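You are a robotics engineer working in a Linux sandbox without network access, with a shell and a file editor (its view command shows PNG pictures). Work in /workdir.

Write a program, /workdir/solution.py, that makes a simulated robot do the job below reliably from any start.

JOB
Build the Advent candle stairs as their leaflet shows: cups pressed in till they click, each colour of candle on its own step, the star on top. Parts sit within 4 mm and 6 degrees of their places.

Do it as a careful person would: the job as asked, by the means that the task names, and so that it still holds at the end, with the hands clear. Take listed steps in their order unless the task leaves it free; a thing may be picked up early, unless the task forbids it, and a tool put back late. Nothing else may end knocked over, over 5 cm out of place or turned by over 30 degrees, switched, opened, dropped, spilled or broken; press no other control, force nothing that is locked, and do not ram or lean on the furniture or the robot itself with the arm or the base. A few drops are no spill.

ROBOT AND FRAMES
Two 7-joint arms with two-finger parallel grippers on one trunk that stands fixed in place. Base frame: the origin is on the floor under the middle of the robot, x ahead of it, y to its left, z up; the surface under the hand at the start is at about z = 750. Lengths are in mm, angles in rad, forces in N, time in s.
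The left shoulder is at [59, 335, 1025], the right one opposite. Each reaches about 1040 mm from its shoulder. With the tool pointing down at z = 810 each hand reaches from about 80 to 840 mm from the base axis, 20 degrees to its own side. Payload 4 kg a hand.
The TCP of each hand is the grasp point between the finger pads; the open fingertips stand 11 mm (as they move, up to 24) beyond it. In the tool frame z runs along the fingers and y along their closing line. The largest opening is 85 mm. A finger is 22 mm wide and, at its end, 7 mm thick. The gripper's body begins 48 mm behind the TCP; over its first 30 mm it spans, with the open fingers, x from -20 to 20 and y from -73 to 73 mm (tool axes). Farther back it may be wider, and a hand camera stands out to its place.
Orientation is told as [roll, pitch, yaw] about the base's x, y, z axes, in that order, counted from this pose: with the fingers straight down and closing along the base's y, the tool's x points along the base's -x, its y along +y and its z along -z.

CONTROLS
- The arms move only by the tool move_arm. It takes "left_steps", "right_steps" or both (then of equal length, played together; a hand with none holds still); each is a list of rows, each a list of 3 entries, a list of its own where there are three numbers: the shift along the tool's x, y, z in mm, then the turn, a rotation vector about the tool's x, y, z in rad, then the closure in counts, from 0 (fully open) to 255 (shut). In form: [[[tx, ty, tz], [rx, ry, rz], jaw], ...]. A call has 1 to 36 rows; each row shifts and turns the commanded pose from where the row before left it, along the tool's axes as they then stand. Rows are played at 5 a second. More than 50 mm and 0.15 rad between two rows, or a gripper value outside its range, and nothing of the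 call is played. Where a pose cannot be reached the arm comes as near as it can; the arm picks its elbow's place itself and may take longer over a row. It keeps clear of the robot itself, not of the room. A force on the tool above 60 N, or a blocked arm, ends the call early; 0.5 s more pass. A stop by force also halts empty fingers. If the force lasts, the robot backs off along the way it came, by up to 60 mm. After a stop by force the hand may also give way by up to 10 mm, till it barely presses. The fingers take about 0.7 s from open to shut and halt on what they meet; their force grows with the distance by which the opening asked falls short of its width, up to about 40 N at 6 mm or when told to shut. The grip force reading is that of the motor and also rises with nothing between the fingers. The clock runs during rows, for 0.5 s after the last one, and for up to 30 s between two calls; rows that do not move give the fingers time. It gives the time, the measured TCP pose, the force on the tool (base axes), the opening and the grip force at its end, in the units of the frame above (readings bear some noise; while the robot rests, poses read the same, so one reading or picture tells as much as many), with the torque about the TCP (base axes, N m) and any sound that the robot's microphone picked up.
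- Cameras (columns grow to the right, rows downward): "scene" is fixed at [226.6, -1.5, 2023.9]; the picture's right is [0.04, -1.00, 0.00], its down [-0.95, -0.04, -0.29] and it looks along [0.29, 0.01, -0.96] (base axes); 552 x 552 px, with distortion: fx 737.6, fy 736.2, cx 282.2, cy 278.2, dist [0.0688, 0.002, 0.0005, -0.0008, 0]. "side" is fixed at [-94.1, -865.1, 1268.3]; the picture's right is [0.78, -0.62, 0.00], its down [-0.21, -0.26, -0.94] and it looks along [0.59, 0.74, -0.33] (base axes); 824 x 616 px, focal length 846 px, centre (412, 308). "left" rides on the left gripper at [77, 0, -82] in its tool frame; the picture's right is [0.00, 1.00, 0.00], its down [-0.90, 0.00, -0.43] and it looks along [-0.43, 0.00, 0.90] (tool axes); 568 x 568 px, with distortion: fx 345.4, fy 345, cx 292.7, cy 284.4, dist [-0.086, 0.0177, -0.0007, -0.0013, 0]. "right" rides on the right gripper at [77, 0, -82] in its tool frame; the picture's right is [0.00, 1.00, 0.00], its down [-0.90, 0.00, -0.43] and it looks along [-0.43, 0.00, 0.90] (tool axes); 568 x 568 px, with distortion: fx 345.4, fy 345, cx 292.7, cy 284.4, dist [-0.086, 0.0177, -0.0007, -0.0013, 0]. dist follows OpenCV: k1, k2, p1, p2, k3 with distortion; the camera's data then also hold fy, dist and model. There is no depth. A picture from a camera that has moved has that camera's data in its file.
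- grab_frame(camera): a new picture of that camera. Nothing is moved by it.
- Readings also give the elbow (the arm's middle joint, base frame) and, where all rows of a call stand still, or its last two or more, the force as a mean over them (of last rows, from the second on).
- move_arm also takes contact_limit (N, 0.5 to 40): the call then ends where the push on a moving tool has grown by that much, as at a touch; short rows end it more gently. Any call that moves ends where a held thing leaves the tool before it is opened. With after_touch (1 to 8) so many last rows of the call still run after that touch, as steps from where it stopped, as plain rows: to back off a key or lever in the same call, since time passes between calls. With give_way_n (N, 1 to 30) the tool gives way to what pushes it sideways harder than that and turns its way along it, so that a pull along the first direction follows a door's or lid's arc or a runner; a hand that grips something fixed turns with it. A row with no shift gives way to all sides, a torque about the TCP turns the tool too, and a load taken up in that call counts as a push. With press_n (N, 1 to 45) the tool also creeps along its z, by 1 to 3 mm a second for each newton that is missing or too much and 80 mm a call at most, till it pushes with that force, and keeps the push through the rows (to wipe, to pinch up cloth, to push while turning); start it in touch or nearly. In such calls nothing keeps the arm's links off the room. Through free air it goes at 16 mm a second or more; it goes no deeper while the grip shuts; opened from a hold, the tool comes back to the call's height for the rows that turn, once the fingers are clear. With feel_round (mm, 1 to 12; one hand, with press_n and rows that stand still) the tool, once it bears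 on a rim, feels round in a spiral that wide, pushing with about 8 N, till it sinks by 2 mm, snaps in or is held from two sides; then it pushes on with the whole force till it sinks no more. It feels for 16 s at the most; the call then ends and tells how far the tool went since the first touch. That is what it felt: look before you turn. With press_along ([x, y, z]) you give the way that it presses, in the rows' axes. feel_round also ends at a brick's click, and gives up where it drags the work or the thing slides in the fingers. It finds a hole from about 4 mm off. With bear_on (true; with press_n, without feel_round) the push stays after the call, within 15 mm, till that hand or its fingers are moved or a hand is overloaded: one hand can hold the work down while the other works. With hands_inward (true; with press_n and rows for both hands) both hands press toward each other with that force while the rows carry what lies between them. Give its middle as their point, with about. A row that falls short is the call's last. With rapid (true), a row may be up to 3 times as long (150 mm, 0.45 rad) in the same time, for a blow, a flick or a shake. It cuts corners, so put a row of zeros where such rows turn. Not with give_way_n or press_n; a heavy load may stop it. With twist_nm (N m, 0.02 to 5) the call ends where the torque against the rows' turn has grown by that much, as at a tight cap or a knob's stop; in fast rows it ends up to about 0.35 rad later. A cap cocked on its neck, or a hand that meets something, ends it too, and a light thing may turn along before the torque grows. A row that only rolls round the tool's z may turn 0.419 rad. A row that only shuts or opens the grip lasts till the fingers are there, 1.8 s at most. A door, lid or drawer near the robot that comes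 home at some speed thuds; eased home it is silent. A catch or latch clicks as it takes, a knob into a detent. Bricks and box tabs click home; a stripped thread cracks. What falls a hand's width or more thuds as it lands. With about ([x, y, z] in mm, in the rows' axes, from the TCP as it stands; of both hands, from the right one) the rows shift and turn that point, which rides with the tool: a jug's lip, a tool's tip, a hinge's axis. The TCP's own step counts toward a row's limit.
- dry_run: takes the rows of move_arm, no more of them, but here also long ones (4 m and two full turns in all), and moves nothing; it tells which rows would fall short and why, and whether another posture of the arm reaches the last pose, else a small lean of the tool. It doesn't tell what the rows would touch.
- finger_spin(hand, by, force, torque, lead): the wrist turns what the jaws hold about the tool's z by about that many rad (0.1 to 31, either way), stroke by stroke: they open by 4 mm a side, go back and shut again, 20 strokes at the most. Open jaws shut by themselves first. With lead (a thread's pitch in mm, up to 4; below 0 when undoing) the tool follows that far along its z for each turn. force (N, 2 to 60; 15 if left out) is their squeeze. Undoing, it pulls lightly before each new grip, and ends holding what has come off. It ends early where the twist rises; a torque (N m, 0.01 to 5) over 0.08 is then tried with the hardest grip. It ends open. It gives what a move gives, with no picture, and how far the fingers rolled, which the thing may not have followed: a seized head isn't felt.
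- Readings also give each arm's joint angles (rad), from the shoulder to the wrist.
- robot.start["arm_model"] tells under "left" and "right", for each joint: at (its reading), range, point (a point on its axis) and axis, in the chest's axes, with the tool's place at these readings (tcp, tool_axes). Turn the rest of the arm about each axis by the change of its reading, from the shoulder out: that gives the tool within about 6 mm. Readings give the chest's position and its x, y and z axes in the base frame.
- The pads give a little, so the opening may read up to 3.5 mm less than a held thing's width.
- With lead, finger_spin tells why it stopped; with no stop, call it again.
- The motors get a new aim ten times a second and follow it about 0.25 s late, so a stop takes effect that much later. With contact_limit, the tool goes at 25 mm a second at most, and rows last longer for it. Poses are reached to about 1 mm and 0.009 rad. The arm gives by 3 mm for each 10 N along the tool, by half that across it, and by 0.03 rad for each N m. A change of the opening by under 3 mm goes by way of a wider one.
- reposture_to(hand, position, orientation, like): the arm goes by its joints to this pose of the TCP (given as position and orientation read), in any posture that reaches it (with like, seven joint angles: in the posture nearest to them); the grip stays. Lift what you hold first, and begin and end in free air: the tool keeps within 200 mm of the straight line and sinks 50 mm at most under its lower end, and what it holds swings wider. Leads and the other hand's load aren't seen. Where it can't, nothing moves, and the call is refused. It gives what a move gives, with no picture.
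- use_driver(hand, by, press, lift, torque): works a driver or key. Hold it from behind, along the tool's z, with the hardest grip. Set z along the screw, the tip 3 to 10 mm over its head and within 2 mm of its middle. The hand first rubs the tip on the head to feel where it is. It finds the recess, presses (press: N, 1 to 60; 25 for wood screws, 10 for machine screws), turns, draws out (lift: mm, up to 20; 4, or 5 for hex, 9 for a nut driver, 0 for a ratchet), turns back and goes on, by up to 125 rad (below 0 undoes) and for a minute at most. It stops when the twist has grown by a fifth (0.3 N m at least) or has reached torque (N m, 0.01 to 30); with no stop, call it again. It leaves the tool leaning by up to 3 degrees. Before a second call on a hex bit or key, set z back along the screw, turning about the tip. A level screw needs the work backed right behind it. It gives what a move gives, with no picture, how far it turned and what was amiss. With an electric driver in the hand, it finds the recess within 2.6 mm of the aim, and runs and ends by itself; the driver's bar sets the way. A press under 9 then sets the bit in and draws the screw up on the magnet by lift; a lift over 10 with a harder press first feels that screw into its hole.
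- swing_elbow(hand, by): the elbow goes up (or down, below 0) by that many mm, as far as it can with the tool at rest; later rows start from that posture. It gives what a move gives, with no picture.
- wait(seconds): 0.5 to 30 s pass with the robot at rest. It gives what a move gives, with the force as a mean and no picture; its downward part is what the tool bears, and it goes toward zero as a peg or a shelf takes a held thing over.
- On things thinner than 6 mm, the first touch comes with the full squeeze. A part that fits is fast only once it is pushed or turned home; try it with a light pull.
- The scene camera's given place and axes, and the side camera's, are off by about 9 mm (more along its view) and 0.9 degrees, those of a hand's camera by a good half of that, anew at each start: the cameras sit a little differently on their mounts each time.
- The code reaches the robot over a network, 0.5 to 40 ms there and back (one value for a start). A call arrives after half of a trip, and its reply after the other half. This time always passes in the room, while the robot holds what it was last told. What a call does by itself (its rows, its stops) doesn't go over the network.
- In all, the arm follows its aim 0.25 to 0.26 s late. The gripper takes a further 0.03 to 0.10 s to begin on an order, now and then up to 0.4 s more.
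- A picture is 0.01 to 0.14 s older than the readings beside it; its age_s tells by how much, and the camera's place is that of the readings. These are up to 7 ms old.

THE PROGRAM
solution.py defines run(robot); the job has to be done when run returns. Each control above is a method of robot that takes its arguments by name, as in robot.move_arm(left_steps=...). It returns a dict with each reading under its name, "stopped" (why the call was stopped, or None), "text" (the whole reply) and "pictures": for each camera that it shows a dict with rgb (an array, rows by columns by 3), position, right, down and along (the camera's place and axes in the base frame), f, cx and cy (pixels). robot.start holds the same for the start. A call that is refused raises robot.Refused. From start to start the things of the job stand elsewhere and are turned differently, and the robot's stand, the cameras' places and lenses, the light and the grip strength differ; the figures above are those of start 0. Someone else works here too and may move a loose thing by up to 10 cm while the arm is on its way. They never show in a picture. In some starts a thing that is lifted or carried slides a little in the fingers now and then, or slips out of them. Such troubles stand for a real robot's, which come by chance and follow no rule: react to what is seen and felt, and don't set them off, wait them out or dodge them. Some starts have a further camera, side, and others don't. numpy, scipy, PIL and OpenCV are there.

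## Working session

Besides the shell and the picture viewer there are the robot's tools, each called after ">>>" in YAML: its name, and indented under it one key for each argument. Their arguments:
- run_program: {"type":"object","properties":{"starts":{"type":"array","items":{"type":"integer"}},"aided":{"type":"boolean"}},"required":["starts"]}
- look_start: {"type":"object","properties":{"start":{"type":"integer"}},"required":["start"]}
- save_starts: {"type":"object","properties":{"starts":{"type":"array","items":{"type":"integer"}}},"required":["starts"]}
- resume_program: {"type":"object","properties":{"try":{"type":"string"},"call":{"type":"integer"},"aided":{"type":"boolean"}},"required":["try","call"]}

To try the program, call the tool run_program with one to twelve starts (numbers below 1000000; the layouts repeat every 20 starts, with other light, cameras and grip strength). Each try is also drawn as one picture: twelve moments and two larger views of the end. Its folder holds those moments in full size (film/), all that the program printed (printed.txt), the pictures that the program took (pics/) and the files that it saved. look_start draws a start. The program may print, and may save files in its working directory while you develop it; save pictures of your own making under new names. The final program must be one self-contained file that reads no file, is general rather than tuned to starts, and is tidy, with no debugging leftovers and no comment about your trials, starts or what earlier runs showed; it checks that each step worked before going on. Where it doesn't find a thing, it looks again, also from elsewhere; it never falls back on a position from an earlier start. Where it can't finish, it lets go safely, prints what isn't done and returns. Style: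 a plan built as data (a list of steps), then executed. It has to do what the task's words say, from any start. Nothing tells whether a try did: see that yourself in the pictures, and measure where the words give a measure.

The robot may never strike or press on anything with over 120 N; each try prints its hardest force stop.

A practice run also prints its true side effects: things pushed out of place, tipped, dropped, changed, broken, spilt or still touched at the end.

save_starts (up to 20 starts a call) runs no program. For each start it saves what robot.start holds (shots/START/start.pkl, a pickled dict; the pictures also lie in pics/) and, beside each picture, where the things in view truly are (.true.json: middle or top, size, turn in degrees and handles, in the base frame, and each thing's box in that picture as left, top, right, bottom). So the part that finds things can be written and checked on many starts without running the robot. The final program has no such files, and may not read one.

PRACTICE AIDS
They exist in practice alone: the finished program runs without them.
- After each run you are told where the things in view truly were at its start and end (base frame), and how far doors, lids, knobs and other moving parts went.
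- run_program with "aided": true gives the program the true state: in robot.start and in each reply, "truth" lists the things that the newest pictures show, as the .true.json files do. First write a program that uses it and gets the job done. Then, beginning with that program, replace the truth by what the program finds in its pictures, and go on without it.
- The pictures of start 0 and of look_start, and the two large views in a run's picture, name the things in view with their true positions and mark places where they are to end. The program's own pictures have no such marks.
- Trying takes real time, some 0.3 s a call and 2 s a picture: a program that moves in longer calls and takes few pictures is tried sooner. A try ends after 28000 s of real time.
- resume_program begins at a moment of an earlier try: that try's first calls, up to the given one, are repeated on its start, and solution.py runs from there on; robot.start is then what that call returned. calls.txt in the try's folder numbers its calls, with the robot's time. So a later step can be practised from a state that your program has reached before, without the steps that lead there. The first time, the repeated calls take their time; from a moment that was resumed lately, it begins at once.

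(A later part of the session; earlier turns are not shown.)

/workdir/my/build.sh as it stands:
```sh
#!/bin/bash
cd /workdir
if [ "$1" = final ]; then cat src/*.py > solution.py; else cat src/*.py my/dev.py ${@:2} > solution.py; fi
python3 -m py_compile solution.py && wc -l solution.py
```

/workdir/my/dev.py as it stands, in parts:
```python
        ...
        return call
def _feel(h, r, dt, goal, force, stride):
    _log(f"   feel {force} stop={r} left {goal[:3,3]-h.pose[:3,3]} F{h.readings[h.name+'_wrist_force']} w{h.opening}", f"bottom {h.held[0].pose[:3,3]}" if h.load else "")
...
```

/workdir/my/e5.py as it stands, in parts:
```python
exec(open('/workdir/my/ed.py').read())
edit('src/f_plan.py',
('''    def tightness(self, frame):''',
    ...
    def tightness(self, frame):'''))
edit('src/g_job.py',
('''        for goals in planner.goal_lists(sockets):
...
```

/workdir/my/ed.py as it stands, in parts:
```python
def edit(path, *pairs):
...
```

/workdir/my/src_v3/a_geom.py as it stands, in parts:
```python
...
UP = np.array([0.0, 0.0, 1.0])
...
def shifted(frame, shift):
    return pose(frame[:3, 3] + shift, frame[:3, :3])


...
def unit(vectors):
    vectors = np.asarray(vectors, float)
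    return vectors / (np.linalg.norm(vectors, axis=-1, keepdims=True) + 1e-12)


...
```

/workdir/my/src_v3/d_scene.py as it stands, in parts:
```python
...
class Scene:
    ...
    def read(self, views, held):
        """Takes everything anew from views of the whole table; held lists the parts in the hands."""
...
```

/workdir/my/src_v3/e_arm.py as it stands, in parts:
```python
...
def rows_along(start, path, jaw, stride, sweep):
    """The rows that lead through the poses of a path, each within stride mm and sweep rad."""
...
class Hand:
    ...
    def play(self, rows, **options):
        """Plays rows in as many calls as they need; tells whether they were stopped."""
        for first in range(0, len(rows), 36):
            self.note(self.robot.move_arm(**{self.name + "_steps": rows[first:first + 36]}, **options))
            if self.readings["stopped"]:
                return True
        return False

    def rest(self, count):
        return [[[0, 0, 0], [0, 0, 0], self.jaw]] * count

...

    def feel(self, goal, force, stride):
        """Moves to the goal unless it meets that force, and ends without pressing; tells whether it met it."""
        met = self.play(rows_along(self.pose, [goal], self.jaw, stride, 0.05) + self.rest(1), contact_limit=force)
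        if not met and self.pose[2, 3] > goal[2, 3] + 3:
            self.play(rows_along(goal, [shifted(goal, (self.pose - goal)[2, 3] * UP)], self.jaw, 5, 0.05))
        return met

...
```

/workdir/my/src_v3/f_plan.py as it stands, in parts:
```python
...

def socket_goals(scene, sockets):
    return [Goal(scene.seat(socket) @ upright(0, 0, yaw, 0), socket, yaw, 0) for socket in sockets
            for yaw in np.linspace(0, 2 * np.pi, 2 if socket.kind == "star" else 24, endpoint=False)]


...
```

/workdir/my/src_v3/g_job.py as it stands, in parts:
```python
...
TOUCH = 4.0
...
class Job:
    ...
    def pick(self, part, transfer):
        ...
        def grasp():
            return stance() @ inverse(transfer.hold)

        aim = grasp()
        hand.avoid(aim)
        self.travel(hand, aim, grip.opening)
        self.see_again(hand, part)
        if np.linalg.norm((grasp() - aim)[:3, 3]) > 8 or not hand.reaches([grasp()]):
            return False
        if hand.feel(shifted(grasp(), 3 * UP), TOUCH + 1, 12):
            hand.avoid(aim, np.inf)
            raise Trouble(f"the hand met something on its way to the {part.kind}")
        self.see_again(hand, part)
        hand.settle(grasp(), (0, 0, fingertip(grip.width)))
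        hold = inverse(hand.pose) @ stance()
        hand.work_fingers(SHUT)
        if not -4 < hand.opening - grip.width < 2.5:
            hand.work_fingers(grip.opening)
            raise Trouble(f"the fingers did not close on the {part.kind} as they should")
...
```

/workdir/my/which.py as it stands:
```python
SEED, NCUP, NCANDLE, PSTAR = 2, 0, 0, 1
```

```bash
cd /workdir; python3 - <<'E'
exec(open('my/ed.py').read())
edit('src/e_arm.py',
('''    def feel(self, goal, force, stride):
        """Moves to the goal unless it meets that force, and ends without pressing; tells whether it met it."""
        met = self.play(rows_along(self.pose, [goal], self.jaw, stride, 0.05) + self.rest(1), contact_limit=force)
''','''    def feel(self, goal, force, stride, via=()):
        """Moves to the goal unless it meets that force, and ends without pressing; tells whether it met it."""
        rows = rows_along(self.pose, [*via, goal], self.jaw, stride, 0.05) + self.rest(1)
        met = self.play(rows, contact_limit=force)
'''))
edit('src/f_plan.py',
('''def socket_goals(scene, sockets):''','''def inlet(tool):
    """The direction nearest to straight up in which the fingers slide along a part and not into it."""
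    return unit(UP - tool[2, 1] * tool[:3, 1])


def socket_goals(scene, sockets):'''))
edit('src/g_job.py',
('''        if hand.feel(shifted(grasp(), 3 * UP), TOUCH + 1, 12):
''','''        if hand.feel(shifted(grasp(), 3 * inlet(aim)), TOUCH + 1, 12, via=[shifted(grasp(), 38 * inlet(aim))]):
'''))
edit('my/dev.py',("def _feel(h, r, dt, goal, force, stride):","def _feel(h, r, dt, goal, force, stride, via=()):"))
E
my/build.sh dev my/drop.py my/which.py; cat my/lg.sh; grep -n "" runs/021_start74/calls.txt | sed -n 1,3p; awk '$0 ~ /43[0-9]\.|44[0-9]\./' runs/021_start74/calls.txt | cut -c1-120 | head; cat my/mkres.py | head -40; cat my/resume.py | head -40
```

```text
2045 solution.py
#!/bin/bash
for r in "$@"; do echo "== $r"; grep -h "DROP\|PRINT\|PLAN\|PLACING\|MEASURE\|left the tool\|^.........     " /workdir/runs/$r/log.txt | sed -E "s/(cup|red|green|blue|yellow|star) \('[a-z ]+', [0-9]\) t[0-3] 0\.[5-9][0-9];? ?//g; s/ cpu [0-9.]+//; s/\('holder', '[a-z]+', ([0-9])\)/H\1/; s/([0-9])\.[0-9]*([] ])/\1\2/g; s/  +/ /g; s/\[ /[/g; s/ yaw .*//; s/PRINT [a-z ]*[0-9]: /! /; s/move_arm.*left the tool.*/SLIP/" | grep -v "finished =\|~~~\|^^^" | grep -v "tilt [0-2] -> H\|\] $\|has slipped\|^\[[0-9][0-9]\] cup" | cut -c1-150; done
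1:1 0.8 s move_arm
2:2 0.8 s dry_run
3:3 4.5 s move_arm
260 432.3 s move_arm
261 432.3 s grab_frame
262 434.5 s move_arm
263 436.3 s move_arm
264 439.2 s move_arm
265 440.7 s move_arm
266 442.2 s move_arm
267 443.0 s move_arm
268 443.0 s dry_run
269 448.4 s move_arm
import sys,pickle
run,n,drops=sys.argv[1],int(sys.argv[2]),sys.argv[3:]
st=pickle.load(open(f"/workdir/shots/{int(run.split('start')[1])%20}/start.pkl",'rb'))
cal={k:(m.tolist(),c.tolist()) for k,(m,c) in pickle.load(open(f'/workdir/runs/{run}/cal.pkl','rb')).items()}
open('/workdir/my/which.py','w').write(f"DROPS={set(drops) or '()'}\n_CLICKED={n}\n_CAL={cal}\n_ARM='{pickle.dumps({'arm_model':st['arm_model']}).hex()}'\n")

# ======== development: resume with the calibration of an earlier try
_init = Job.__init__
def _resumed(j, robot):
    st = dict(_pk.loads(bytes.fromhex(_ARM))); st.update(robot.start); robot.start = st
    _init(j, robot)
    for h in j.hands:
        h.mount, h.table_chroma = map(np.array, _CAL[h.name])
    j.calibrated = True
    j.scene.clicked = {holder_socket("cup", i) for i in range(_CLICKED)}
Job.__init__ = _resumed
```

```bash
cd /workdir; cp my/which.py my/which_star.py; python3 my/mkres.py 021_start74 4; my/build.sh dev my/which.py my/resume.py
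```

```text
2038 solution.py
```

>>> resume_program:
  try: "021_start74"
  call: 266
  aided: true

```text
start 74: the program ran to its end; ended at 635 s after 120 calls; force stops 0; side effects: none; picture: runs/022_start74/film.png
truly, at the start (base frame, mm): stepped holder middle [544.0, 39.0, 786.0], turned 113.0 degrees; advent candle middle [464.0, 246.0, 808.0], turned 71.0 degrees; advent candle middle [519.0, -211.0, 808.0], turned 94.0 degrees; advent candle middle [412.0, 264.0, 808.0], turned 71.0 degrees; advent candle middle [516.0, 228.0, 808.0], turned 71.0 degrees; wooden star middle [439.0, -216.0, 808.0], turned -86.0 degrees; candle cup middle [356.0, -129.0, 768.0], turned 120.0 degrees; candle cup middle [419.0, -120.0, 768.0], turned -4.0 degrees; candle cup middle [545.0, -122.0, 768.0], turned 4.0 degrees; candle cup middle [478.0, -136.0, 768.0], turned 92.0 degrees; candle block middle [464.0, 246.0, 765.0], turned -109.0 degrees; star block middle [479.0, -214.0, 765.0], turned -86.0 degrees; cup block middle [410.0, 20.0, 761.0], turned -90.0 degrees; mould seal middle [540.0, -390.0, 770.0], turned 90.0 degrees; lower mould half middle [440.0, -430.0, 770.0], turned 90.0 degrees; seal rest middle [540.0, -390.0, 761.0], turned 90.0 degrees
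truly, at the end (base frame, mm): stepped holder middle [544.0, 39.0, 786.0], turned 113.0 degrees; advent candle middle [584.0, -50.0, 828.0], turned 67.0 degrees; advent candle middle [563.0, -6.0, 840.0], turned 98.0 degrees; advent candle middle [545.0, 38.0, 852.0], turned 56.0 degrees; advent candle middle [526.0, 83.0, 864.0], turned 68.0 degrees; wooden star middle [507.0, 127.0, 850.0], turned -67.0 degrees; candle cup middle [526.0, 83.0, 816.0], turned 113.0 degrees; candle cup middle [544.0, 39.0, 804.0], turned 2.0 degrees; candle cup middle [582.0, -50.0, 780.0], turned -4.0 degrees; candle cup middle [563.0, -5.0, 792.0], turned 114.0 degrees; upper mould half middle [420.0, -550.0, 774.0], turned 90.0 degrees; wick pin middle [580.0, -679.0, 807.0], turned 90.0 degrees; brown carton right bottom flap middle [410.0, 690.0, 754.0], turned to -0.0 degrees (shut 90.0, open 0.0); brown carton back bottom flap middle [406.0, 720.0, 761.0], turned to 0.0 degrees (shut 90.0, open 0.0); red tape gun middle [508.0, 487.0, 779.0], turned 5.0 degrees; lower mould half middle [440.0, -430.0, 770.0], turned 90.0 degrees
truly, parts that move: brown carton right bottom flap turns from 90 (shut) to 0 (open) degrees: -0 at the start, -0 to -0 on the way, -0 at the end; brown carton back bottom flap turns from 90 (shut) to 0 (open) degrees: 0 at the start, 0 to 0 on the way, 0 at the end; brown carton right wall turns from 90 (shut) to 0 (open) degrees: 2 at the start, 2 to 2 on the way, 2 at the end; brown carton back wall turns from 90 (shut) to 0 (open) degrees: 178 at the start, 178 to 178 on the way, 178 at the end
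The candle stairs are built.
```

```bash
cd /workdir; my/build.sh final; awk 'length>120' solution.py | wc -l; grep -n -i "truth\|open(\|pickle\|debug\|start [0-9]\|TODO" solution.py; python3 -m pyflakes solution.py 2>&1 | head; cp solution.py my/final_v3.py; ls runs/022_start74
```

```text
1933 solution.py
0
python3.13: No module named pyflakes
cal.pkl
calls.txt
film
film.png
log.txt
pics
printed.txt
shots.pkl
solution.py
```

>>> run_program:
  starts: [160,161,162,163,164,165,166,167,168,169,170,171]

```text
start 160: the program ran to its end; ended at 520 s after 331 calls; force stops 0; side effects: none; picture: runs/023_start160/film.png
truly, at the start (base frame, mm): stepped holder middle [611.0, -47.0, 786.0], turned -87.0 degrees; advent candle middle [581.0, 240.0, 808.0], turned 73.0 degrees; advent candle middle [674.0, -251.0, 808.0], turned 97.0 degrees; advent candle middle [528.0, 256.0, 808.0], turned 73.0 degrees; advent candle middle [633.0, 224.0, 808.0], turned 73.0 degrees; wooden star middle [594.0, -261.0, 808.0], turned -83.0 degrees; candle cup middle [659.0, 132.0, 768.0], turned -110.0 degrees; candle cup middle [431.0, 216.0, 768.0], turned -176.0 degrees; candle cup middle [399.0, -35.0, 768.0], turned -101.0 degrees; candle cup middle [464.0, -234.0, 768.0], turned -142.0 degrees; cup block middle [460.0, -30.0, 761.0], turned -90.0 degrees; brown carton right bottom flap middle [460.0, 640.0, 754.0], turned to -0.0 degrees (shut 90.0, open 0.0); brown carton back bottom flap middle [456.0, 670.0, 761.0], turned to 0.0 degrees (shut 90.0, open 0.0); star block middle [634.0, -256.0, 765.0], turned -83.0 degrees; brown carton right wall middle [540.0, 640.0, 754.0], turned to 2.0 degrees (shut 90.0, open 0.0); brown carton back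 wall middle [540.0, 670.0, 761.0], turned to 178.0 degrees (shut 90.0, open 0.0)
truly, at the end (base frame, mm): stepped holder middle [611.0, -47.0, 786.0], turned -87.0 degrees; advent candle middle [606.0, 49.0, 828.0], turned 78.0 degrees; advent candle middle [609.0, 1.0, 840.0], turned 108.0 degrees; advent candle middle [611.0, -47.0, 852.0], turned 78.0 degrees; advent candle middle [613.0, -95.0, 864.0], turned 63.0 degrees; wooden star middle [616.0, -142.0, 850.0], turned -87.0 degrees; candle cup middle [609.0, 1.0, 792.0], turned -120.0 degrees; candle cup middle [606.0, 49.0, 780.0], turned -174.0 degrees; candle cup middle [611.0, -47.0, 804.0], turned -24.0 degrees; candle cup middle [613.0, -95.0, 816.0], turned -138.0 degrees; upper mould half middle [470.0, -600.0, 774.0], turned 90.0 degrees; brown carton back bottom flap middle [456.0, 670.0, 761.0], turned to 0.0 degrees (shut 90.0, open 0.0); lower mould half middle [490.0, -480.0, 770.0], turned 90.0 degrees; brown carton back wall middle [540.0, 670.0, 761.0], turned to 178.0 degrees (shut 90.0, open 0.0); brown carton right wall middle [540.0, 640.0, 754.0], turned to 2.0 degrees (shut 90.0, open 0.0); wick pin middle [630.0, -729.0, 807.0], turned 90.0 degrees
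truly, parts that move: brown carton right bottom flap turns from 90 (shut) to 0 (open) degrees: -0 at the start, -0 to -0 on the way, -0 at the end; brown carton back bottom flap turns from 90 (shut) to 0 (open) degrees: 0 at the start, 0 to 0 on the way, 0 at the end; brown carton right wall turns from 90 (shut) to 0 (open) degrees: 2 at the start, 2 to 2 on the way, 2 at the end; brown carton back wall turns from 90 (shut) to 0 (open) degrees: 178 at the start, 178 to 178 on the way, 178 at the end; brown carton front bottom flap turns from 90 (shut) to 0 (open) degrees: 0 at the start, 0 to 0 on the way, 0 at the end; brown carton right top flap turns from 90 (shut) to 0 (open) degrees: -0 at the start, -0 to -0 on the way, -0 at the end
The candle stairs are built.

start 161: the program ran to its end; ended at 504 s after 321 calls; force stops 0; side effects: none; picture: runs/023_start161/film.png
truly, at the start (base frame, mm): stepped holder middle [618.0, 80.0, 786.0], turned 96.0 degrees; advent candle middle [493.0, 331.0, 808.0], turned 77.0 degrees; advent candle middle [618.0, -110.0, 808.0], turned 109.0 degrees; advent candle middle [439.0, 344.0, 808.0], turned 77.0 degrees; advent candle middle [546.0, 318.0, 808.0], turned 77.0 degrees; wooden star middle [542.0, -136.0, 808.0], turned -71.0 degrees; candle cup middle [372.0, -185.0, 768.0], turned -121.0 degrees; candle cup middle [344.0, 22.0, 768.0], turned -32.0 degrees; candle cup middle [512.0, 126.0, 768.0], turned -79.0 degrees; candle cup middle [538.0, -241.0, 768.0], turned 117.0 degrees; star block middle [580.0, -123.0, 765.0], turned -71.0 degrees; cup block middle [410.0, 70.0, 761.0], turned -90.0 degrees; candle block middle [493.0, 331.0, 765.0], turned -103.0 degrees; mould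 seal middle [540.0, -340.0, 770.0], turned 90.0 degrees; seal rest middle [540.0, -340.0, 761.0], turned 90.0 degrees; lower mould half middle [440.0, -380.0, 770.0], turned 90.0 degrees
truly, at the end (base frame, mm): stepped holder middle [618.0, 80.0, 786.0], turned 96.0 degrees; advent candle middle [627.0, -16.0, 828.0], turned 81.0 degrees; advent candle middle [623.0, 32.0, 840.0], turned 126.0 degrees; advent candle middle [617.0, 80.0, 852.0], turned 81.0 degrees; advent candle middle [613.0, 127.0, 864.0], turned 66.0 degrees; wooden star middle [607.0, 175.0, 850.0], turned -84.0 degrees; candle cup middle [623.0, 32.0, 792.0], turned 170.0 degrees; candle cup middle [618.0, 80.0, 804.0], turned -101.0 degrees; candle cup middle [613.0, 127.0, 816.0], turned -104.0 degrees; candle cup middle [628.0, -16.0, 780.0], turned 137.0 degrees; wick pin middle [579.0, -629.0, 807.0], turned 90.0 degrees; upper mould half middle [420.0, -500.0, 774.0], turned 90.0 degrees; red tape gun middle [509.0, 537.0, 779.0], turned 5.0 degrees; pin block middle [580.0, -630.0, 767.0], turned -90.0 degrees; lower mould half middle [440.0, -380.0, 770.0], turned 90.0 degrees; candle block middle [493.0, 331.0, 765.0], turned -103.0 degrees
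truly, parts that move: brown carton right top flap turns from 90 (shut) to 0 (open) degrees: -0 at the start, -0 to -0 on the way, -0 at the end; brown carton right wall turns from 90 (shut) to 0 (open) degrees: 2 at the start, 2 to 2 on the way, 2 at the end; brown carton back wall turns from 90 (shut) to 0 (open) degrees: 178 at the start, 178 to 178 on the way, 178 at the end
The candle stairs are built.

start 162: the program ran to its end; ended at 507 s after 322 calls; force stops 0; side effects: none; picture: runs/023_start162/film.png
truly, at the start (base frame, mm): stepped holder middle [531.0, -183.0, 786.0], turned -90.0 degrees; advent candle middle [381.0, 122.0, 808.0], turned 84.0 degrees; advent candle middle [397.0, -259.0, 808.0], turned 114.0 degrees; advent candle middle [326.0, 128.0, 808.0], turned 84.0 degrees; advent candle middle [436.0, 117.0, 808.0], turned 84.0 degrees; wooden star middle [324.0, -291.0, 808.0], turned -66.0 degrees; candle cup middle [452.0, -95.0, 768.0], turned 46.0 degrees; candle cup middle [465.0, -3.0, 768.0], turned 130.0 degrees; candle cup middle [244.0, -2.0, 768.0], turned -59.0 degrees; candle cup middle [417.0, -166.0, 768.0], turned -35.0 degrees; mould seal middle [440.0, -490.0, 770.0], turned 90.0 degrees; seal rest middle [440.0, -490.0, 761.0], turned 90.0 degrees; candle block middle [381.0, 122.0, 765.0], turned -96.0 degrees; cup block middle [310.0, -80.0, 761.0], turned -90.0 degrees; ball mould leaflet middle [689.0, -640.0, 883.0], turned -90.0 degrees; lower mould half middle [340.0, -530.0, 770.0], turned 90.0 degrees
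truly, at the end (base frame, mm): stepped holder middle [531.0, -184.0, 786.0], turned -90.0 degrees; advent candle middle [532.0, -88.0, 828.0], turned 75.0 degrees; advent candle middle [531.0, -136.0, 840.0], turned 120.0 degrees; advent candle middle [532.0, -184.0, 852.0], turned 90.0 degrees; advent candle middle [531.0, -231.0, 864.0], turned 90.0 degrees; wooden star middle [532.0, -279.0, 850.0], turned 90.0 degrees; candle cup middle [531.0, -184.0, 804.0], turned 45.0 degrees; candle cup middle [532.0, -88.0, 780.0], turned 129.0 degrees; candle cup middle [532.0, -136.0, 792.0], turned -119.0 degrees; candle cup middle [531.0, -231.0, 816.0], turned -33.0 degrees; lower mould half middle [340.0, -530.0, 770.0], turned 90.0 degrees; upper mould half middle [320.0, -650.0, 774.0], turned 90.0 degrees; brown carton back wall middle [390.0, 620.0, 761.0], turned to 178.0 degrees (shut 90.0, open 0.0); wick pin middle [480.0, -779.0, 807.0], turned 90.0 degrees; brown carton back bottom flap middle [306.0, 620.0, 761.0], turned to 0.0 degrees (shut 90.0, open 0.0); brown carton right wall middle [390.0, 590.0, 754.0], turned to 2.0 degrees (shut 90.0, open 0.0)
truly, parts that move: brown carton back wall turns from 90 (shut) to 0 (open) degrees: 178 at the start, 178 to 178 on the way, 178 at the end; brown carton back bottom flap turns from 90 (shut) to 0 (open) degrees: 0 at the start, 0 to 0 on the way, 0 at the end; brown carton right wall turns from 90 (shut) to 0 (open) degrees: 2 at the start, 2 to 2 on the way, 2 at the end; brown carton right bottom flap turns from 90 (shut) to 0 (open) degrees: -0 at the start, -0 to -0 on the way, -0 at the end; brown carton back top flap turns from 90 (shut) to 0 (open) degrees: 0 at the start, 0 to 0 on the way,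 0 at the end; brown carton right top flap turns from 90 (shut) to 0 (open) degrees: -0 at the start, -0 to -0 on the way, -0 at the end
The candle stairs are built.

start 163: the program ran to its end; ended at 488 s after 313 calls; force stops 0; side effects: none; picture: runs/023_start163/film.png
truly, at the start (base frame, mm): stepped holder middle [483.0, 88.0, 786.0], turned -84.0 degrees; advent candle middle [367.0, 274.0, 808.0], turned 98.0 degrees; advent candle middle [484.0, -127.0, 808.0], turned 96.0 degrees; advent candle middle [312.0, 266.0, 808.0], turned 98.0 degrees; advent candle middle [421.0, 282.0, 808.0], turned 98.0 degrees; wooden star middle [404.0, -135.0, 808.0], turned -84.0 degrees; candle cup middle [290.0, 135.0, 768.0], turned -20.0 degrees; candle cup middle [466.0, -261.0, 768.0], turned -25.0 degrees; candle cup middle [584.0, -66.0, 768.0], turned 172.0 degrees; candle cup middle [569.0, 73.0, 768.0], turned -15.0 degrees; candle block middle [367.0, 274.0, 765.0], turned -82.0 degrees; star block middle [444.0, -131.0, 765.0], turned -84.0 degrees; mould seal middle [490.0, -340.0, 770.0], turned 90.0 degrees; red tape gun middle [458.0, 537.0, 779.0], turned 5.0 degrees; cup block middle [360.0, 70.0, 761.0], turned -90.0 degrees; seal rest middle [490.0, -340.0, 761.0], turned 90.0 degrees
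truly, at the end (base frame, mm): stepped holder middle [483.0, 88.0, 786.0], turned -84.0 degrees; advent candle middle [472.0, 182.0, 828.0], turned 97.0 degrees; advent candle middle [477.0, 135.0, 840.0], turned 88.0 degrees; advent candle middle [483.0, 88.0, 852.0], turned 141.0 degrees; advent candle middle [488.0, 40.0, 864.0], turned 96.0 degrees; wooden star middle [493.0, -8.0, 850.0], turned -84.0 degrees; candle cup middle [472.0, 183.0, 780.0], turned -26.0 degrees; candle cup middle [488.0, 40.0, 816.0], turned -18.0 degrees; candle cup middle [483.0, 88.0, 804.0], turned 159.0 degrees; candle cup middle [478.0, 135.0, 792.0], turned -84.0 degrees; wick pin middle [530.0, -629.0, 807.0], turned 90.0 degrees; upper mould half middle [370.0, -500.0, 774.0], turned 90.0 degrees; red tape gun middle [458.0, 537.0, 779.0], turned 5.0 degrees; pin block middle [530.0, -630.0, 767.0], turned -90.0 degrees; brown carton right bottom flap middle [360.0, 740.0, 754.0], turned to -0.0 degrees (shut 90.0, open 0.0); brown carton back bottom flap middle [356.0, 770.0, 761.0], turned to 0.0 degrees (shut 90.0, open 0.0)
truly, parts that move: brown carton right bottom flap turns from 90 (shut) to 0 (open) degrees: -0 at the start, -0 to -0 on the way, -0 at the end; brown carton back bottom flap turns from 90 (shut) to 0 (open) degrees: 0 at the start, 0 to 0 on the way, 0 at the end; brown carton right wall turns from 90 (shut) to 0 (open) degrees: 2 at the start, 2 to 2 on the way, 2 at the end; brown carton back wall turns from 90 (shut) to 0 (open) degrees: 178 at the start, 178 to 178 on the way, 178 at the end
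The candle stairs are built.

start 164: the program ran to its end; ended at 508 s after 323 calls; force stops 0; side effects: none; picture: runs/023_start164/film.png
truly, at the start (base frame, mm): stepped holder middle [524.0, -3.0, 786.0], turned -118.0 degrees; advent candle middle [350.0, 186.0, 808.0], turned 90.0 degrees; advent candle middle [587.0, -271.0, 808.0], turned 123.0 degrees; advent candle middle [295.0, 186.0, 808.0], turned 90.0 degrees; advent candle middle [405.0, 186.0, 808.0], turned 90.0 degrees; wooden star middle [520.0, -315.0, 808.0], turned -57.0 degrees; candle cup middle [460.0, 299.0, 768.0], turned -54.0 degrees; candle cup middle [304.0, -299.0, 768.0], turned 118.0 degrees; candle cup middle [294.0, -69.0, 768.0], turned -44.0 degrees; candle cup middle [341.0, -221.0, 768.0], turned 170.0 degrees; star block middle [554.0, -293.0, 765.0], turned -57.0 degrees; mould seal middle [490.0, -440.0, 770.0], turned 90.0 degrees; candle block middle [350.0, 186.0, 765.0], turned -90.0 degrees; seal rest middle [490.0, -440.0, 761.0], turned 90.0 degrees; cup block middle [360.0, -30.0, 761.0], turned -90.0 degrees; lower mould half middle [390.0, -480.0, 770.0], turned 90.0 degrees
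truly, at the end (base frame, mm): stepped holder middle [524.0, -3.0, 786.0], turned -118.0 degrees; advent candle middle [569.0, 82.0, 828.0], turned 77.0 degrees; advent candle middle [547.0, 39.0, 840.0], turned 122.0 degrees; advent candle middle [525.0, -2.0, 852.0], turned 108.0 degrees; advent candle middle [502.0, -45.0, 864.0], turned 93.0 degrees; wooden star middle [479.0, -88.0, 850.0], turned -118.0 degrees; candle cup middle [569.0, 82.0, 780.0], turned -54.0 degrees; candle cup middle [502.0, -45.0, 816.0], turned 46.0 degrees; candle cup middle [547.0, 39.0, 792.0], turned 18.0 degrees; candle cup middle [524.0, -3.0, 804.0], turned 172.0 degrees; upper mould half middle [370.0, -600.0, 774.0], turned 90.0 degrees; wick pin middle [530.0, -729.0, 807.0], turned 90.0 degrees; brown carton back bottom flap middle [356.0, 670.0, 761.0], turned to 0.0 degrees (shut 90.0, open 0.0); brown carton right bottom flap middle [360.0, 640.0, 754.0], turned to -0.0 degrees (shut 90.0, open 0.0); lower mould half middle [390.0, -480.0, 770.0], turned 90.0 degrees; brown carton back wall middle [440.0, 670.0, 761.0], turned to 178.0 degrees (shut 90.0, open 0.0)
truly, parts that move: brown carton back bottom flap turns from 90 (shut) to 0 (open) degrees: 0 at the start, 0 to 0 on the way, 0 at the end; brown carton right bottom flap turns from 90 (shut) to 0 (open) degrees: -0 at the start, -0 to -0 on the way, -0 at the end; brown carton back wall turns from 90 (shut) to 0 (open) degrees: 178 at the start, 178 to 178 on the way, 178 at the end; brown carton right wall turns from 90 (shut) to 0 (open) degrees: 2 at the start, 2 to 2 on the way, 2 at the end; brown carton right top flap turns from 90 (shut) to 0 (open) degrees: -0 at the start, -0 to -0 on the way, -0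 at the end
The candle stairs are built.

start 165: the program ran to its end; ended at 499 s after 336 calls; force stops 0; side effects: none; picture: runs/023_start165/film.png
truly, at the start (base frame, mm): stepped holder middle [472.0, 111.0, 786.0], turned -103.0 degrees; advent candle middle [437.0, 322.0, 808.0], turned 114.0 degrees; advent candle middle [489.0, -157.0, 808.0], turned 117.0 degrees; advent candle middle [387.0, 299.0, 808.0], turned 114.0 degrees; advent candle middle [487.0, 344.0, 808.0], turned 114.0 degrees; wooden star middle [418.0, -193.0, 808.0], turned -63.0 degrees; candle cup middle [361.0, -21.0, 768.0], turned 32.0 degrees; candle cup middle [293.0, -121.0, 768.0], turned -43.0 degrees; candle cup middle [451.0, -62.0, 768.0], turned 159.0 degrees; candle cup middle [379.0, 188.0, 768.0], turned -98.0 degrees; star block middle [454.0, -175.0, 765.0], turned -63.0 degrees; candle block middle [437.0, 322.0, 765.0], turned -66.0 degrees; candle stairs leaflet middle [673.0, 96.0, 883.0], turned -87.0 degrees; mould seal middle [440.0, -340.0, 770.0], turned 90.0 degrees; seal rest middle [440.0, -340.0, 761.0], turned 90.0 degrees; lower mould half middle [340.0, -380.0, 770.0], turned 90.0 degrees
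truly, at the end (base frame, mm): stepped holder middle [472.0, 111.0, 786.0], turned -103.0 degrees; advent candle middle [492.0, 204.0, 828.0], turned 108.0 degrees; advent candle middle [482.0, 157.0, 840.0], turned 122.0 degrees; advent candle middle [471.0, 110.0, 852.0], turned 107.0 degrees; advent candle middle [462.0, 64.0, 864.0], turned 108.0 degrees; wooden star middle [451.0, 17.0, 850.0], turned -102.0 degrees; candle cup middle [482.0, 158.0, 792.0], turned 95.0 degrees; candle cup middle [462.0, 64.0, 816.0], turned -42.0 degrees; candle cup middle [472.0, 111.0, 804.0], turned 164.0 degrees; candle cup middle [493.0, 204.0, 780.0], turned -60.0 degrees; wick pin middle [479.0, -629.0, 807.0], turned 90.0 degrees; red tape gun middle [409.0, 537.0, 779.0], turned 5.0 degrees; upper mould half middle [320.0, -500.0, 774.0], turned 90.0 degrees; pin block middle [480.0, -630.0, 767.0], turned -90.0 degrees; brown carton right wall middle [390.0, 740.0, 754.0], turned to 2.0 degrees (shut 90.0, open 0.0); brown carton back wall middle [390.0, 770.0, 761.0], turned to 178.0 degrees (shut 90.0, open 0.0)
truly, parts that move: brown carton right wall turns from 90 (shut) to 0 (open) degrees: 2 at the start, 2 to 2 on the way, 2 at the end; brown carton back wall turns from 90 (shut) to 0 (open) degrees: 178 at the start, 178 to 178 on the way, 178 at the end; brown carton right top flap turns from 90 (shut) to 0 (open) degrees: -0 at the start, -0 to -0 on the way, -0 at the end; brown carton right bottom flap turns from 90 (shut) to 0 (open) degrees: -0 at the start, -0 to -0 on the way, -0 at the end
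The candle stairs are built.

start 166: the program ran to its end; ended at 548 s after 350 calls; force stops 0; side effects: none; picture: runs/023_start166/film.png
truly, at the start (base frame, mm): stepped holder middle [477.0, -14.0, 786.0], turned -93.0 degrees; advent candle middle [380.0, 221.0, 808.0], turned 72.0 degrees; advent candle middle [458.0, -296.0, 808.0], turned 71.0 degrees; advent candle middle [328.0, 238.0, 808.0], turned 72.0 degrees; advent candle middle [433.0, 204.0, 808.0], turned 72.0 degrees; wooden star middle [382.0, -270.0, 808.0], turned -109.0 degrees; candle cup middle [267.0, -186.0, 768.0], turned -91.0 degrees; candle cup middle [388.0, 124.0, 768.0], turned 142.0 degrees; candle cup middle [396.0, -13.0, 768.0], turned 99.0 degrees; candle cup middle [496.0, -190.0, 768.0], turned -175.0 degrees; star block middle [420.0, -283.0, 765.0], turned -109.0 degrees; candle block middle [380.0, 221.0, 765.0], turned -108.0 degrees; candle stairs leaflet middle [713.0, -13.0, 883.0], turned -100.0 degrees; cup block middle [310.0, -30.0, 761.0], turned -90.0 degrees; mould seal middle [440.0, -440.0, 770.0], turned 90.0 degrees; seal rest middle [440.0, -440.0, 761.0], turned 90.0 degrees
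truly, at the end (base frame, mm): stepped holder middle [477.0, -15.0, 786.0], turned -93.0 degrees; advent candle middle [484.0, 79.0, 829.0], turned 72.0 degrees; advent candle middle [479.0, 34.0, 840.0], turned 71.0 degrees; advent candle middle [477.0, -14.0, 852.0], turned 87.0 degrees; advent candle middle [474.0, -63.0, 864.0], turned 72.0 degrees; wooden star middle [472.0, -110.0, 850.0], turned -93.0 degrees; candle cup middle [474.0, -63.0, 816.0], turned 176.0 degrees; candle cup middle [482.0, 81.0, 781.0], turned 143.0 degrees; candle cup middle [479.0, 33.0, 792.0], turned 61.0 degrees; candle cup middle [477.0, -15.0, 804.0], turned -178.0 degrees; wick pin middle [479.0, -729.0, 807.0], turned 90.0 degrees; upper mould half middle [320.0, -600.0, 774.0], turned 90.0 degrees; brown carton back wall middle [390.0, 670.0, 761.0], turned to 178.0 degrees (shut 90.0, open 0.0); brown carton right wall middle [390.0, 640.0, 754.0], turned to 2.0 degrees (shut 90.0, open 0.0); brown carton back bottom flap middle [306.0, 670.0, 761.0], turned to 0.0 degrees (shut 90.0, open 0.0); brown carton right bottom flap middle [310.0, 640.0, 754.0], turned to -0.0 degrees (shut 90.0, open 0.0)
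truly, parts that move: brown carton back wall turns from 90 (shut) to 0 (open) degrees: 178 at the start, 178 to 178 on the way, 178 at the end; brown carton right wall turns from 90 (shut) to 0 (open) degrees: 2 at the start, 2 to 2 on the way, 2 at the end; brown carton right bottom flap turns from 90 (shut) to 0 (open) degrees: -0 at the start, -0 to -0 on the way, -0 at the end; brown carton back bottom flap turns from 90 (shut) to 0 (open) degrees: 0 at the start, 0 to 0 on the way, 0 at the end
red candle on step 1: the candle is not where it was seen
The candle stairs are built.

start 167: the program ran to its end; ended at 572 s after 356 calls; force stops 0; side effects: none; picture: runs/023_start167/film.png
truly, at the start (base frame, mm): stepped holder middle [501.0, -59.0, 786.0], turned -79.0 degrees; advent candle middle [395.0, 159.0, 808.0], turned 112.0 degrees; advent candle middle [494.0, -275.0, 808.0], turned 95.0 degrees; advent candle middle [345.0, 138.0, 808.0], turned 112.0 degrees; advent candle middle [446.0, 180.0, 808.0], turned 112.0 degrees; wooden star middle [414.0, -282.0, 808.0], turned -85.0 degrees; candle cup middle [321.0, 298.0, 768.0], turned -105.0 degrees; candle cup middle [556.0, 228.0, 768.0], turned 174.0 degrees; candle cup middle [279.0, -207.0, 768.0], turned -64.0 degrees; candle cup middle [330.0, -311.0, 768.0], turned -52.0 degrees; candle block middle [395.0, 159.0, 765.0], turned -68.0 degrees; star block middle [454.0, -278.0, 765.0], turned -85.0 degrees; cup block middle [310.0, -30.0, 761.0], turned -90.0 degrees; candle stairs leaflet middle [725.0, -46.0, 883.0], turned -105.0 degrees; mould seal middle [440.0, -440.0, 770.0], turned 90.0 degrees; seal rest middle [440.0, -440.0, 761.0], turned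 90.0 degrees
truly, at the end (base frame, mm): stepped holder middle [500.0, -58.0, 786.0], turned -79.0 degrees; advent candle middle [481.0, 36.0, 828.0], turned 101.0 degrees; advent candle middle [491.0, -11.0, 840.0], turned 102.0 degrees; advent candle middle [501.0, -58.0, 852.0], turned 117.0 degrees; advent candle middle [510.0, -106.0, 864.0], turned 116.0 degrees; wooden star middle [519.0, -153.0, 850.0], turned 101.0 degrees; candle cup middle [482.0, 36.0, 780.0], turned -19.0 degrees; candle cup middle [491.0, -11.0, 792.0], turned 169.0 degrees; candle cup middle [500.0, -58.0, 804.0], turned -55.0 degrees; candle cup middle [510.0, -105.0, 816.0], turned -119.0 degrees; wick pin middle [479.0, -729.0, 807.0], turned 90.0 degrees; upper mould half middle [320.0, -600.0, 774.0], turned 90.0 degrees; lower mould half middle [340.0, -480.0, 770.0], turned 90.0 degrees; brown carton back wall middle [390.0, 670.0, 761.0], turned to 178.0 degrees (shut 90.0, open 0.0); brown carton right wall middle [390.0, 640.0, 754.0], turned to 2.0 degrees (shut 90.0, open 0.0); red tape gun middle [409.0, 437.0, 779.0], turned 5.0 degrees
truly, parts that move: brown carton right top flap turns from 90 (shut) to 0 (open) degrees: -0 at the start, -0 to -0 on the way, -0 at the end; brown carton back top flap turns from 90 (shut) to 0 (open) degrees: 0 at the start, 0 to 0 on the way, 0 at the end; brown carton back wall turns from 90 (shut) to 0 (open) degrees: 178 at the start, 178 to 178 on the way, 178 at the end; brown carton right wall turns from 90 (shut) to 0 (open) degrees: 2 at the start, 2 to 2 on the way, 2 at the end
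cup on step 3: the cup is not where it was seen
The candle stairs are built.

start 168: the program ran to its end; ended at 665 s after 439 calls; force stops 0; side effects: none; picture: runs/023_start168/film.png
truly, at the start (base frame, mm): stepped holder middle [603.0, 45.0, 786.0], turned -71.0 degrees; advent candle middle [614.0, 310.0, 808.0], turned 69.0 degrees; advent candle middle [593.0, -162.0, 808.0], turned 99.0 degrees; advent candle middle [563.0, 330.0, 808.0], turned 69.0 degrees; advent candle middle [665.0, 290.0, 808.0], turned 69.0 degrees; wooden star middle [514.0, -175.0, 808.0], turned -81.0 degrees; candle cup middle [438.0, 315.0, 768.0], turned 109.0 degrees; candle cup middle [490.0, 82.0, 768.0], turned 44.0 degrees; candle cup middle [447.0, 216.0, 768.0], turned -172.0 degrees; candle cup middle [386.0, 247.0, 768.0], turned 177.0 degrees; red tape gun middle [509.0, 537.0, 779.0], turned 5.0 degrees; candle block middle [614.0, 310.0, 765.0], turned -111.0 degrees; star block middle [553.0, -169.0, 765.0], turned -81.0 degrees; cup block middle [410.0, 70.0, 761.0], turned -90.0 degrees; mould seal middle [540.0, -340.0, 770.0], turned 90.0 degrees; seal rest middle [540.0, -340.0, 761.0], turned 90.0 degrees
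truly, at the end (base frame, mm): stepped holder middle [602.0, 45.0, 786.0], turned -71.0 degrees; advent candle middle [571.0, 136.0, 828.0], turned 64.0 degrees; advent candle middle [586.0, 91.0, 840.0], turned 109.0 degrees; advent candle middle [602.0, 45.0, 852.0], turned 64.0 degrees; advent candle middle [618.0, 0.0, 864.0], turned 64.0 degrees; wooden star middle [634.0, -46.0, 850.0], turned -71.0 degrees; candle cup middle [571.0, 136.0, 780.0], turned 108.0 degrees; candle cup middle [618.0, 0.0, 816.0], turned 49.0 degrees; candle cup middle [602.0, 45.0, 804.0], turned -163.0 degrees; candle cup middle [586.0, 90.0, 792.0], turned -176.0 degrees; wick pin middle [579.0, -629.0, 807.0], turned 90.0 degrees; upper mould half middle [420.0, -500.0, 774.0], turned 90.0 degrees; red tape gun middle [509.0, 537.0, 779.0], turned 5.0 degrees; brown carton right bottom flap middle [410.0, 740.0, 754.0], turned to -0.0 degrees (shut 90.0, open 0.0); brown carton back bottom flap middle [406.0, 770.0, 761.0], turned to 0.0 degrees (shut 90.0, open 0.0); brown carton right wall middle [490.0, 740.0, 754.0], turned to 2.0 degrees (shut 90.0, open 0.0)
truly, parts that move: brown carton right bottom flap turns from 90 (shut) to 0 (open) degrees: -0 at the start, -0 to -0 on the way, -0 at the end; brown carton back bottom flap turns from 90 (shut) to 0 (open) degrees: 0 at the start, 0 to 0 on the way, 0 at the end; brown carton right wall turns from 90 (shut) to 0 (open) degrees: 2 at the start, 2 to 2 on the way, 2 at the end; brown carton back wall turns from 90 (shut) to 0 (open) degrees: 178 at the start, 178 to 178 on the way, 178 at the end
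cup on step 1: the cup is not where it was seen
The candle stairs are built.

start 169: the program ran to its end; ended at 494 s after 311 calls; force stops 0; side effects: none; picture: runs/023_start169/film.png
truly, at the start (base frame, mm): stepped holder middle [470.0, -30.0, 786.0], turned -90.0 degrees; advent candle middle [473.0, 149.0, 808.0], turned 84.0 degrees; advent candle middle [414.0, -275.0, 808.0], turned 85.0 degrees; advent candle middle [418.0, 155.0, 808.0], turned 84.0 degrees; advent candle middle [528.0, 144.0, 808.0], turned 84.0 degrees; wooden star middle [334.0, -268.0, 808.0], turned -95.0 degrees; candle cup middle [330.0, -182.0, 768.0], turned -98.0 degrees; candle cup middle [541.0, -41.0, 768.0], turned 88.0 degrees; candle cup middle [382.0, 39.0, 768.0], turned -25.0 degrees; candle cup middle [272.0, 143.0, 768.0], turned -171.0 degrees; candle block middle [473.0, 149.0, 765.0], turned -96.0 degrees; star block middle [374.0, -271.0, 765.0], turned -95.0 degrees; mould seal middle [440.0, -440.0, 770.0], turned 90.0 degrees; seal rest middle [440.0, -440.0, 761.0], turned 90.0 degrees; cup block middle [310.0, -30.0, 761.0], turned -90.0 degrees; lower mould half middle [340.0, -480.0, 770.0], turned 90.0 degrees
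truly, at the end (base frame, mm): stepped holder middle [470.0, -30.0, 786.0], turned -90.0 degrees; advent candle middle [470.0, 66.0, 828.0], turned 90.0 degrees; advent candle middle [470.0, 18.0, 840.0], turned 90.0 degrees; advent candle middle [470.0, -30.0, 852.0], turned 90.0 degrees; advent candle middle [470.0, -78.0, 864.0], turned 75.0 degrees; wooden star middle [470.0, -126.0, 850.0], turned -90.0 degrees; candle cup middle [470.0, -78.0, 816.0], turned -97.0 degrees; candle cup middle [470.0, -30.0, 804.0], turned 13.0 degrees; candle cup middle [470.0, 18.0, 792.0], turned -25.0 degrees; candle cup middle [470.0, 66.0, 780.0], turned -172.0 degrees; wick pin middle [480.0, -729.0, 807.0], turned 90.0 degrees; upper mould half middle [320.0, -600.0, 774.0], turned 90.0 degrees; brown carton back wall middle [390.0, 670.0, 761.0], turned to 178.0 degrees (shut 90.0, open 0.0); brown carton right wall middle [390.0, 640.0, 754.0], turned to 2.0 degrees (shut 90.0, open 0.0); lower mould half middle [340.0, -480.0, 770.0], turned 90.0 degrees; brown carton right bottom flap middle [310.0, 640.0, 754.0], turned to -0.0 degrees (shut 90.0, open 0.0)
truly, parts that move: brown carton back wall turns from 90 (shut) to 0 (open) degrees: 178 at the start, 178 to 178 on the way, 178 at the end; brown carton right wall turns from 90 (shut) to 0 (open) degrees: 2 at the start, 2 to 2 on the way, 2 at the end; brown carton back bottom flap turns from 90 (shut) to 0 (open) degrees: 0 at the start, 0 to 0 on the way, 0 at the end; brown carton right bottom flap turns from 90 (shut) to 0 (open) degrees: -0 at the start, -0 to -0 on the way, -0 at the end; brown carton right top flap turns from 90 (shut) to 0 (open) degrees: -0 at the start, -0 to -0 on the way, -0 at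 the end
The candle stairs are built.

start 170: the program ran to its end; ended at 491 s after 323 calls; force stops 0; side effects: none; picture: runs/023_start170/film.png
truly, at the start (base frame, mm): stepped holder middle [539.0, 126.0, 786.0], turned 96.0 degrees; advent candle middle [579.0, 319.0, 808.0], turned 79.0 degrees; advent candle middle [501.0, -85.0, 808.0], turned 96.0 degrees; advent candle middle [525.0, 329.0, 808.0], turned 79.0 degrees; advent candle middle [633.0, 309.0, 808.0], turned 79.0 degrees; wooden star middle [421.0, -94.0, 808.0], turned -84.0 degrees; candle cup middle [398.0, 301.0, 768.0], turned 43.0 degrees; candle cup middle [672.0, 19.0, 768.0], turned 100.0 degrees; candle cup middle [576.0, 461.0, 768.0], turned -160.0 degrees; candle cup middle [343.0, 174.0, 768.0], turned 78.0 degrees; cup block middle [410.0, 120.0, 761.0], turned -90.0 degrees; star block middle [461.0, -90.0, 765.0], turned -84.0 degrees; red tape gun middle [509.0, 587.0, 779.0], turned 5.0 degrees; candle block middle [579.0, 319.0, 765.0], turned -101.0 degrees
truly, at the end (base frame, mm): stepped holder middle [539.0, 126.0, 786.0], turned 96.0 degrees; advent candle middle [549.0, 30.0, 828.0], turned 81.0 degrees; advent candle middle [544.0, 78.0, 840.0], turned 96.0 degrees; advent candle middle [539.0, 126.0, 852.0], turned 81.0 degrees; advent candle middle [533.0, 173.0, 864.0], turned 81.0 degrees; wooden star middle [529.0, 222.0, 850.0], turned -84.0 degrees; candle cup middle [539.0, 126.0, 804.0], turned 48.0 degrees; candle cup middle [549.0, 30.0, 780.0], turned 94.0 degrees; candle cup middle [534.0, 174.0, 816.0], turned -156.0 degrees; candle cup middle [544.0, 78.0, 792.0], turned -35.0 degrees; wick pin middle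 [579.0, -579.0, 807.0], turned 90.0 degrees; upper mould half middle [420.0, -450.0, 774.0], turned 90.0 degrees; red tape gun middle [509.0, 587.0, 779.0], turned 5.0 degrees; pin block middle [580.0, -580.0, 767.0], turned -90.0 degrees; brown carton right bottom flap middle [410.0, 790.0, 754.0], turned to -0.0 degrees (shut 90.0, open 0.0); brown carton back bottom flap middle [406.0, 820.0, 761.0], turned to 0.0 degrees (shut 90.0, open 0.0)
truly, parts that move: brown carton right bottom flap turns from 90 (shut) to 0 (open) degrees: -0 at the start, -0 to -0 on the way, -0 at the end; brown carton back bottom flap turns from 90 (shut) to 0 (open) degrees: 0 at the start, 0 to 0 on the way, 0 at the end; brown carton right wall turns from 90 (shut) to 0 (open) degrees: 2 at the start, 2 to 2 on the way, 2 at the end; brown carton right top flap turns from 90 (shut) to 0 (open) degrees: -0 at the start, -0 to -0 on the way, -0 at the end; brown carton back top flap turns from 90 (shut) to 0 (open) degrees: 0 at the start, 0 to 0 on the way, 0 at the end
The candle stairs are built.

start 171: the program ran to its end; ended at 530 s after 324 calls; force stops 0; side effects: none; picture: runs/023_start171/film.png
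truly, at the start (base frame, mm): stepped holder middle [542.0, -15.0, 786.0], turned 105.0 degrees; advent candle middle [435.0, 221.0, 808.0], turned 77.0 degrees; advent candle middle [467.0, -247.0, 808.0], turned 105.0 degrees; advent candle middle [382.0, 233.0, 808.0], turned 77.0 degrees; advent candle middle [489.0, 208.0, 808.0], turned 77.0 degrees; wooden star middle [390.0, -268.0, 808.0], turned -75.0 degrees; candle cup middle [362.0, 105.0, 766.0], turned -129.0 degrees; candle cup middle [300.0, 11.0, 768.0], turned -67.0 degrees; candle cup middle [433.0, -17.0, 768.0], turned 168.0 degrees; candle cup middle [564.0, -222.0, 768.0], turned -128.0 degrees; candle block middle [435.0, 221.0, 765.0], turned -103.0 degrees; star block middle [429.0, -257.0, 765.0], turned -75.0 degrees; red tape gun middle [458.0, 437.0, 779.0], turned 5.0 degrees; mould seal middle [490.0, -440.0, 770.0], turned 90.0 degrees; seal rest middle [490.0, -440.0, 761.0], turned 90.0 degrees; candle stairs leaflet middle [781.0, -119.0, 883.0], turned -89.0 degrees
truly, at the end (base frame, mm): stepped holder middle [542.0, -15.0, 786.0], turned 105.0 degrees; advent candle middle [567.0, -107.0, 828.0], turned 22.0 degrees; advent candle middle [555.0, -61.0, 840.0], turned 105.0 degrees; advent candle middle [542.0, -15.0, 852.0], turned 86.0 degrees; advent candle middle [530.0, 32.0, 864.0], turned 75.0 degrees; wooden star middle [517.0, 78.0, 850.0], turned -75.0 degrees; candle cup middle [530.0, 32.0, 816.0], turned 57.0 degrees; candle cup middle [542.0, -15.0, 804.0], turned -131.0 degrees; candle cup middle [555.0, -61.0, 792.0], turned 167.0 degrees; candle cup middle [567.0, -107.0, 780.0], turned -133.0 degrees; upper mould half middle [370.0, -600.0, 774.0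], turned 90.0 degrees; wick pin middle [530.0, -729.0, 807.0], turned 90.0 degrees; lower mould half middle [390.0, -480.0, 770.0], turned 90.0 degrees; red tape gun middle [458.0, 437.0, 779.0], turned 5.0 degrees; mould seal middle [490.0, -440.0, 770.0], turned 90.0 degrees; brown carton right top flap middle [520.0, 640.0, 754.0], turned to -0.0 degrees (shut 90.0, open 0.0)
truly, parts that move: brown carton right top flap turns from 90 (shut) to 0 (open) degrees: -0 at the start, -0 to -0 on the way, -0 at the end; brown carton back top flap turns from 90 (shut) to 0 (open) degrees: 0 at the start, 0 to 0 on the way, 0 at the end; brown carton back wall turns from 90 (shut) to 0 (open) degrees: 178 at the start, 178 to 178 on the way, 178 at the end; brown carton right wall turns from 90 (shut) to 0 (open) degrees: 2 at the start, 2 to 2 on the way, 2 at the end; brown carton back bottom flap turns from 90 (shut) to 0 (open) degrees: 0 at the start, 0 to 0 on the way, 0 at the end; brown carton right bottom flap turns from 90 (shut) to 0 (open) degrees: -0 at the start, -0 to -0 on the way, -0 at the end
The candle stairs are built.
```

```bash
cd /workdir; cmp solution.py my/final_v3.py && echo same; ls runs/023_start166 runs/023_start166/film; ls runs/023_start166/pics | wc -l; sed -n 1,135p runs/023_start166/calls.txt | awk '{printf "%s:%s:%s ", $1,$2,substr($4,1,4)}'; echo; ls runs/023_start166/pics | head -80 | tr '\n' ' '
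```

```text
same
runs/023_start166:
calls.txt
film
film.png
pics
printed.txt
solution.py

runs/023_start166/film:
00_0s.png
01_31s.png
02_50s.png
03_79s.png
04_126s.png
05_159s.png
06_191s.png
07_240s.png
08_298s.png
09_378s.png
10_443s.png
11_548s.png
152
1:0.8:move 2:0.8:dry_ 3:4.5:move 4:7.3:repo 5:8.0:move 6:8.0:dry_ 7:11.8:move 8:19.0:repo 9:19.0:dry_ 10:21.9:move 11:21.9:grab 12:22.1:dry_ 13:24.6:move 14:24.6:grab 15:24.7:dry_ 16:27.2:move 17:27.2:grab 18:27.3:dry_ 19:30.6:move 20:30.6:dry_ 21:33.5:move 22:33.5:grab 23:33.8:dry_ 24:36.3:move 25:36.3:grab 26:36.4:dry_ 27:38.9:move 28:38.9:grab 29:39.0:dry_ 30:42.4:move 31:50.4:dry_ 32:54.5:move 33:54.5:grab 34:54.5:dry_ 35:57.7:move 36:57.7:grab 37:57.7:dry_ 38:60.8:move 39:60.8:grab 40:60.9:dry_ 41:65.0:move 42:65.0:dry_ 43:69.1:move 44:69.1:grab 45:69.2:dry_ 46:72.3:move 47:72.3:grab 48:72.4:dry_ 49:75.5:move 50:75.5:grab 51:75.5:dry_ 52:79.3:move 53:101.5:dry_ 54:101.5:dry_ 55:105.2:move 56:105.2:grab 57:105.3:dry_ 58:110.4:move 59:110.4:grab 60:111.4:move 61:112.3:move 62:113.2:move 63:114.1:move 64:115.8:move 65:115.9:dry_ 66:118.6:move 67:120.7:move 68:120.7:grab 69:121.0:dry_ 70:125.8:move 71:125.8:grab 72:128.3:move 73:129.2:move 74:130.1:move 75:132.0:move 76:135.0:move 77:136.5:move 78:139.1:move 79:139.1:grab 80:142.8:dry_ 81:142.8:dry_ 82:145.3:move 83:145.3:grab 84:145.4:dry_ 85:150.6:move 86:150.6:grab 87:151.6:move 88:153.3:move 89:153.4:dry_ 90:156.1:move 91:158.6:move 92:158.6:grab 93:158.8:dry_ 94:163.2:move 95:163.2:grab 96:164.4:move 97:165.3:move 98:166.2:move 99:168.3:move 100:171.4:move 101:172.9:move 102:175.2:move 103:175.2:grab 104:178.2:dry_ 105:182.3:move 106:182.4:dry_ 107:182.4:dry_ 108:186.1:move 109:186.1:grab 110:186.2:dry_ 111:191.3:move 112:191.3:grab 113:192.3:move 114:193.3:move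 115:194.2:move 116:195.1:move 117:196.8:move 118:196.8:dry_ 119:199.5:move 120:201.7:move 121:201.7:grab 122:201.9:dry_ 123:205.7:move 124:205.7:grab 125:206.9:move 126:207.8:move 127:208.7:move 128:210.6:move 129:213.6:move 130:215.1:move 131:217.2:move 132:217.2:grab 133:220.7:dry_ 134:220.7:dry_ 135:225.0:move 
000_left.json 000_left.png 000_right.json 000_right.png 000_scene.json 000_scene.png 000_side.json 000_side.png 013_left.json 013_left.png 017_left.json 017_left.png 020_left.json 020_left.png 026_right.json 026_right.png 030_right.json 030_right.png 033_right.json 033_right.png 040_left.json 040_left.png 044_left.json 044_left.png 047_left.json 047_left.png 053_right.json 053_right.png 057_right.json 057_right.png 060_right.json 060_right.png 068_left.json 068_left.png 072_left.json 072_left.png 082_left.json 082_left.png 086_left.json 086_left.png 095_left.json 095_left.png 100_left.json 100_left.png 104_left.json 104_left.png 111_left.json 111_left.png 114_left.json 114_left.png 123_left.json 123_left.png 130_right.json 130_right.png 134_right.json 134_right.png 144_right.json 144_right.png 147_right.json 147_right.png 156_right.json 156_right.png 161_right.json 161_right.png 164_right.json 164_right.png 171_right.json 171_right.png 174_right.json 174_right.png 181_right.json 181_right.png 187_left.json 187_left.png 191_left.json 191_left.png 197_left.json 197_left.png 200_left.json 200_left.png 
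```

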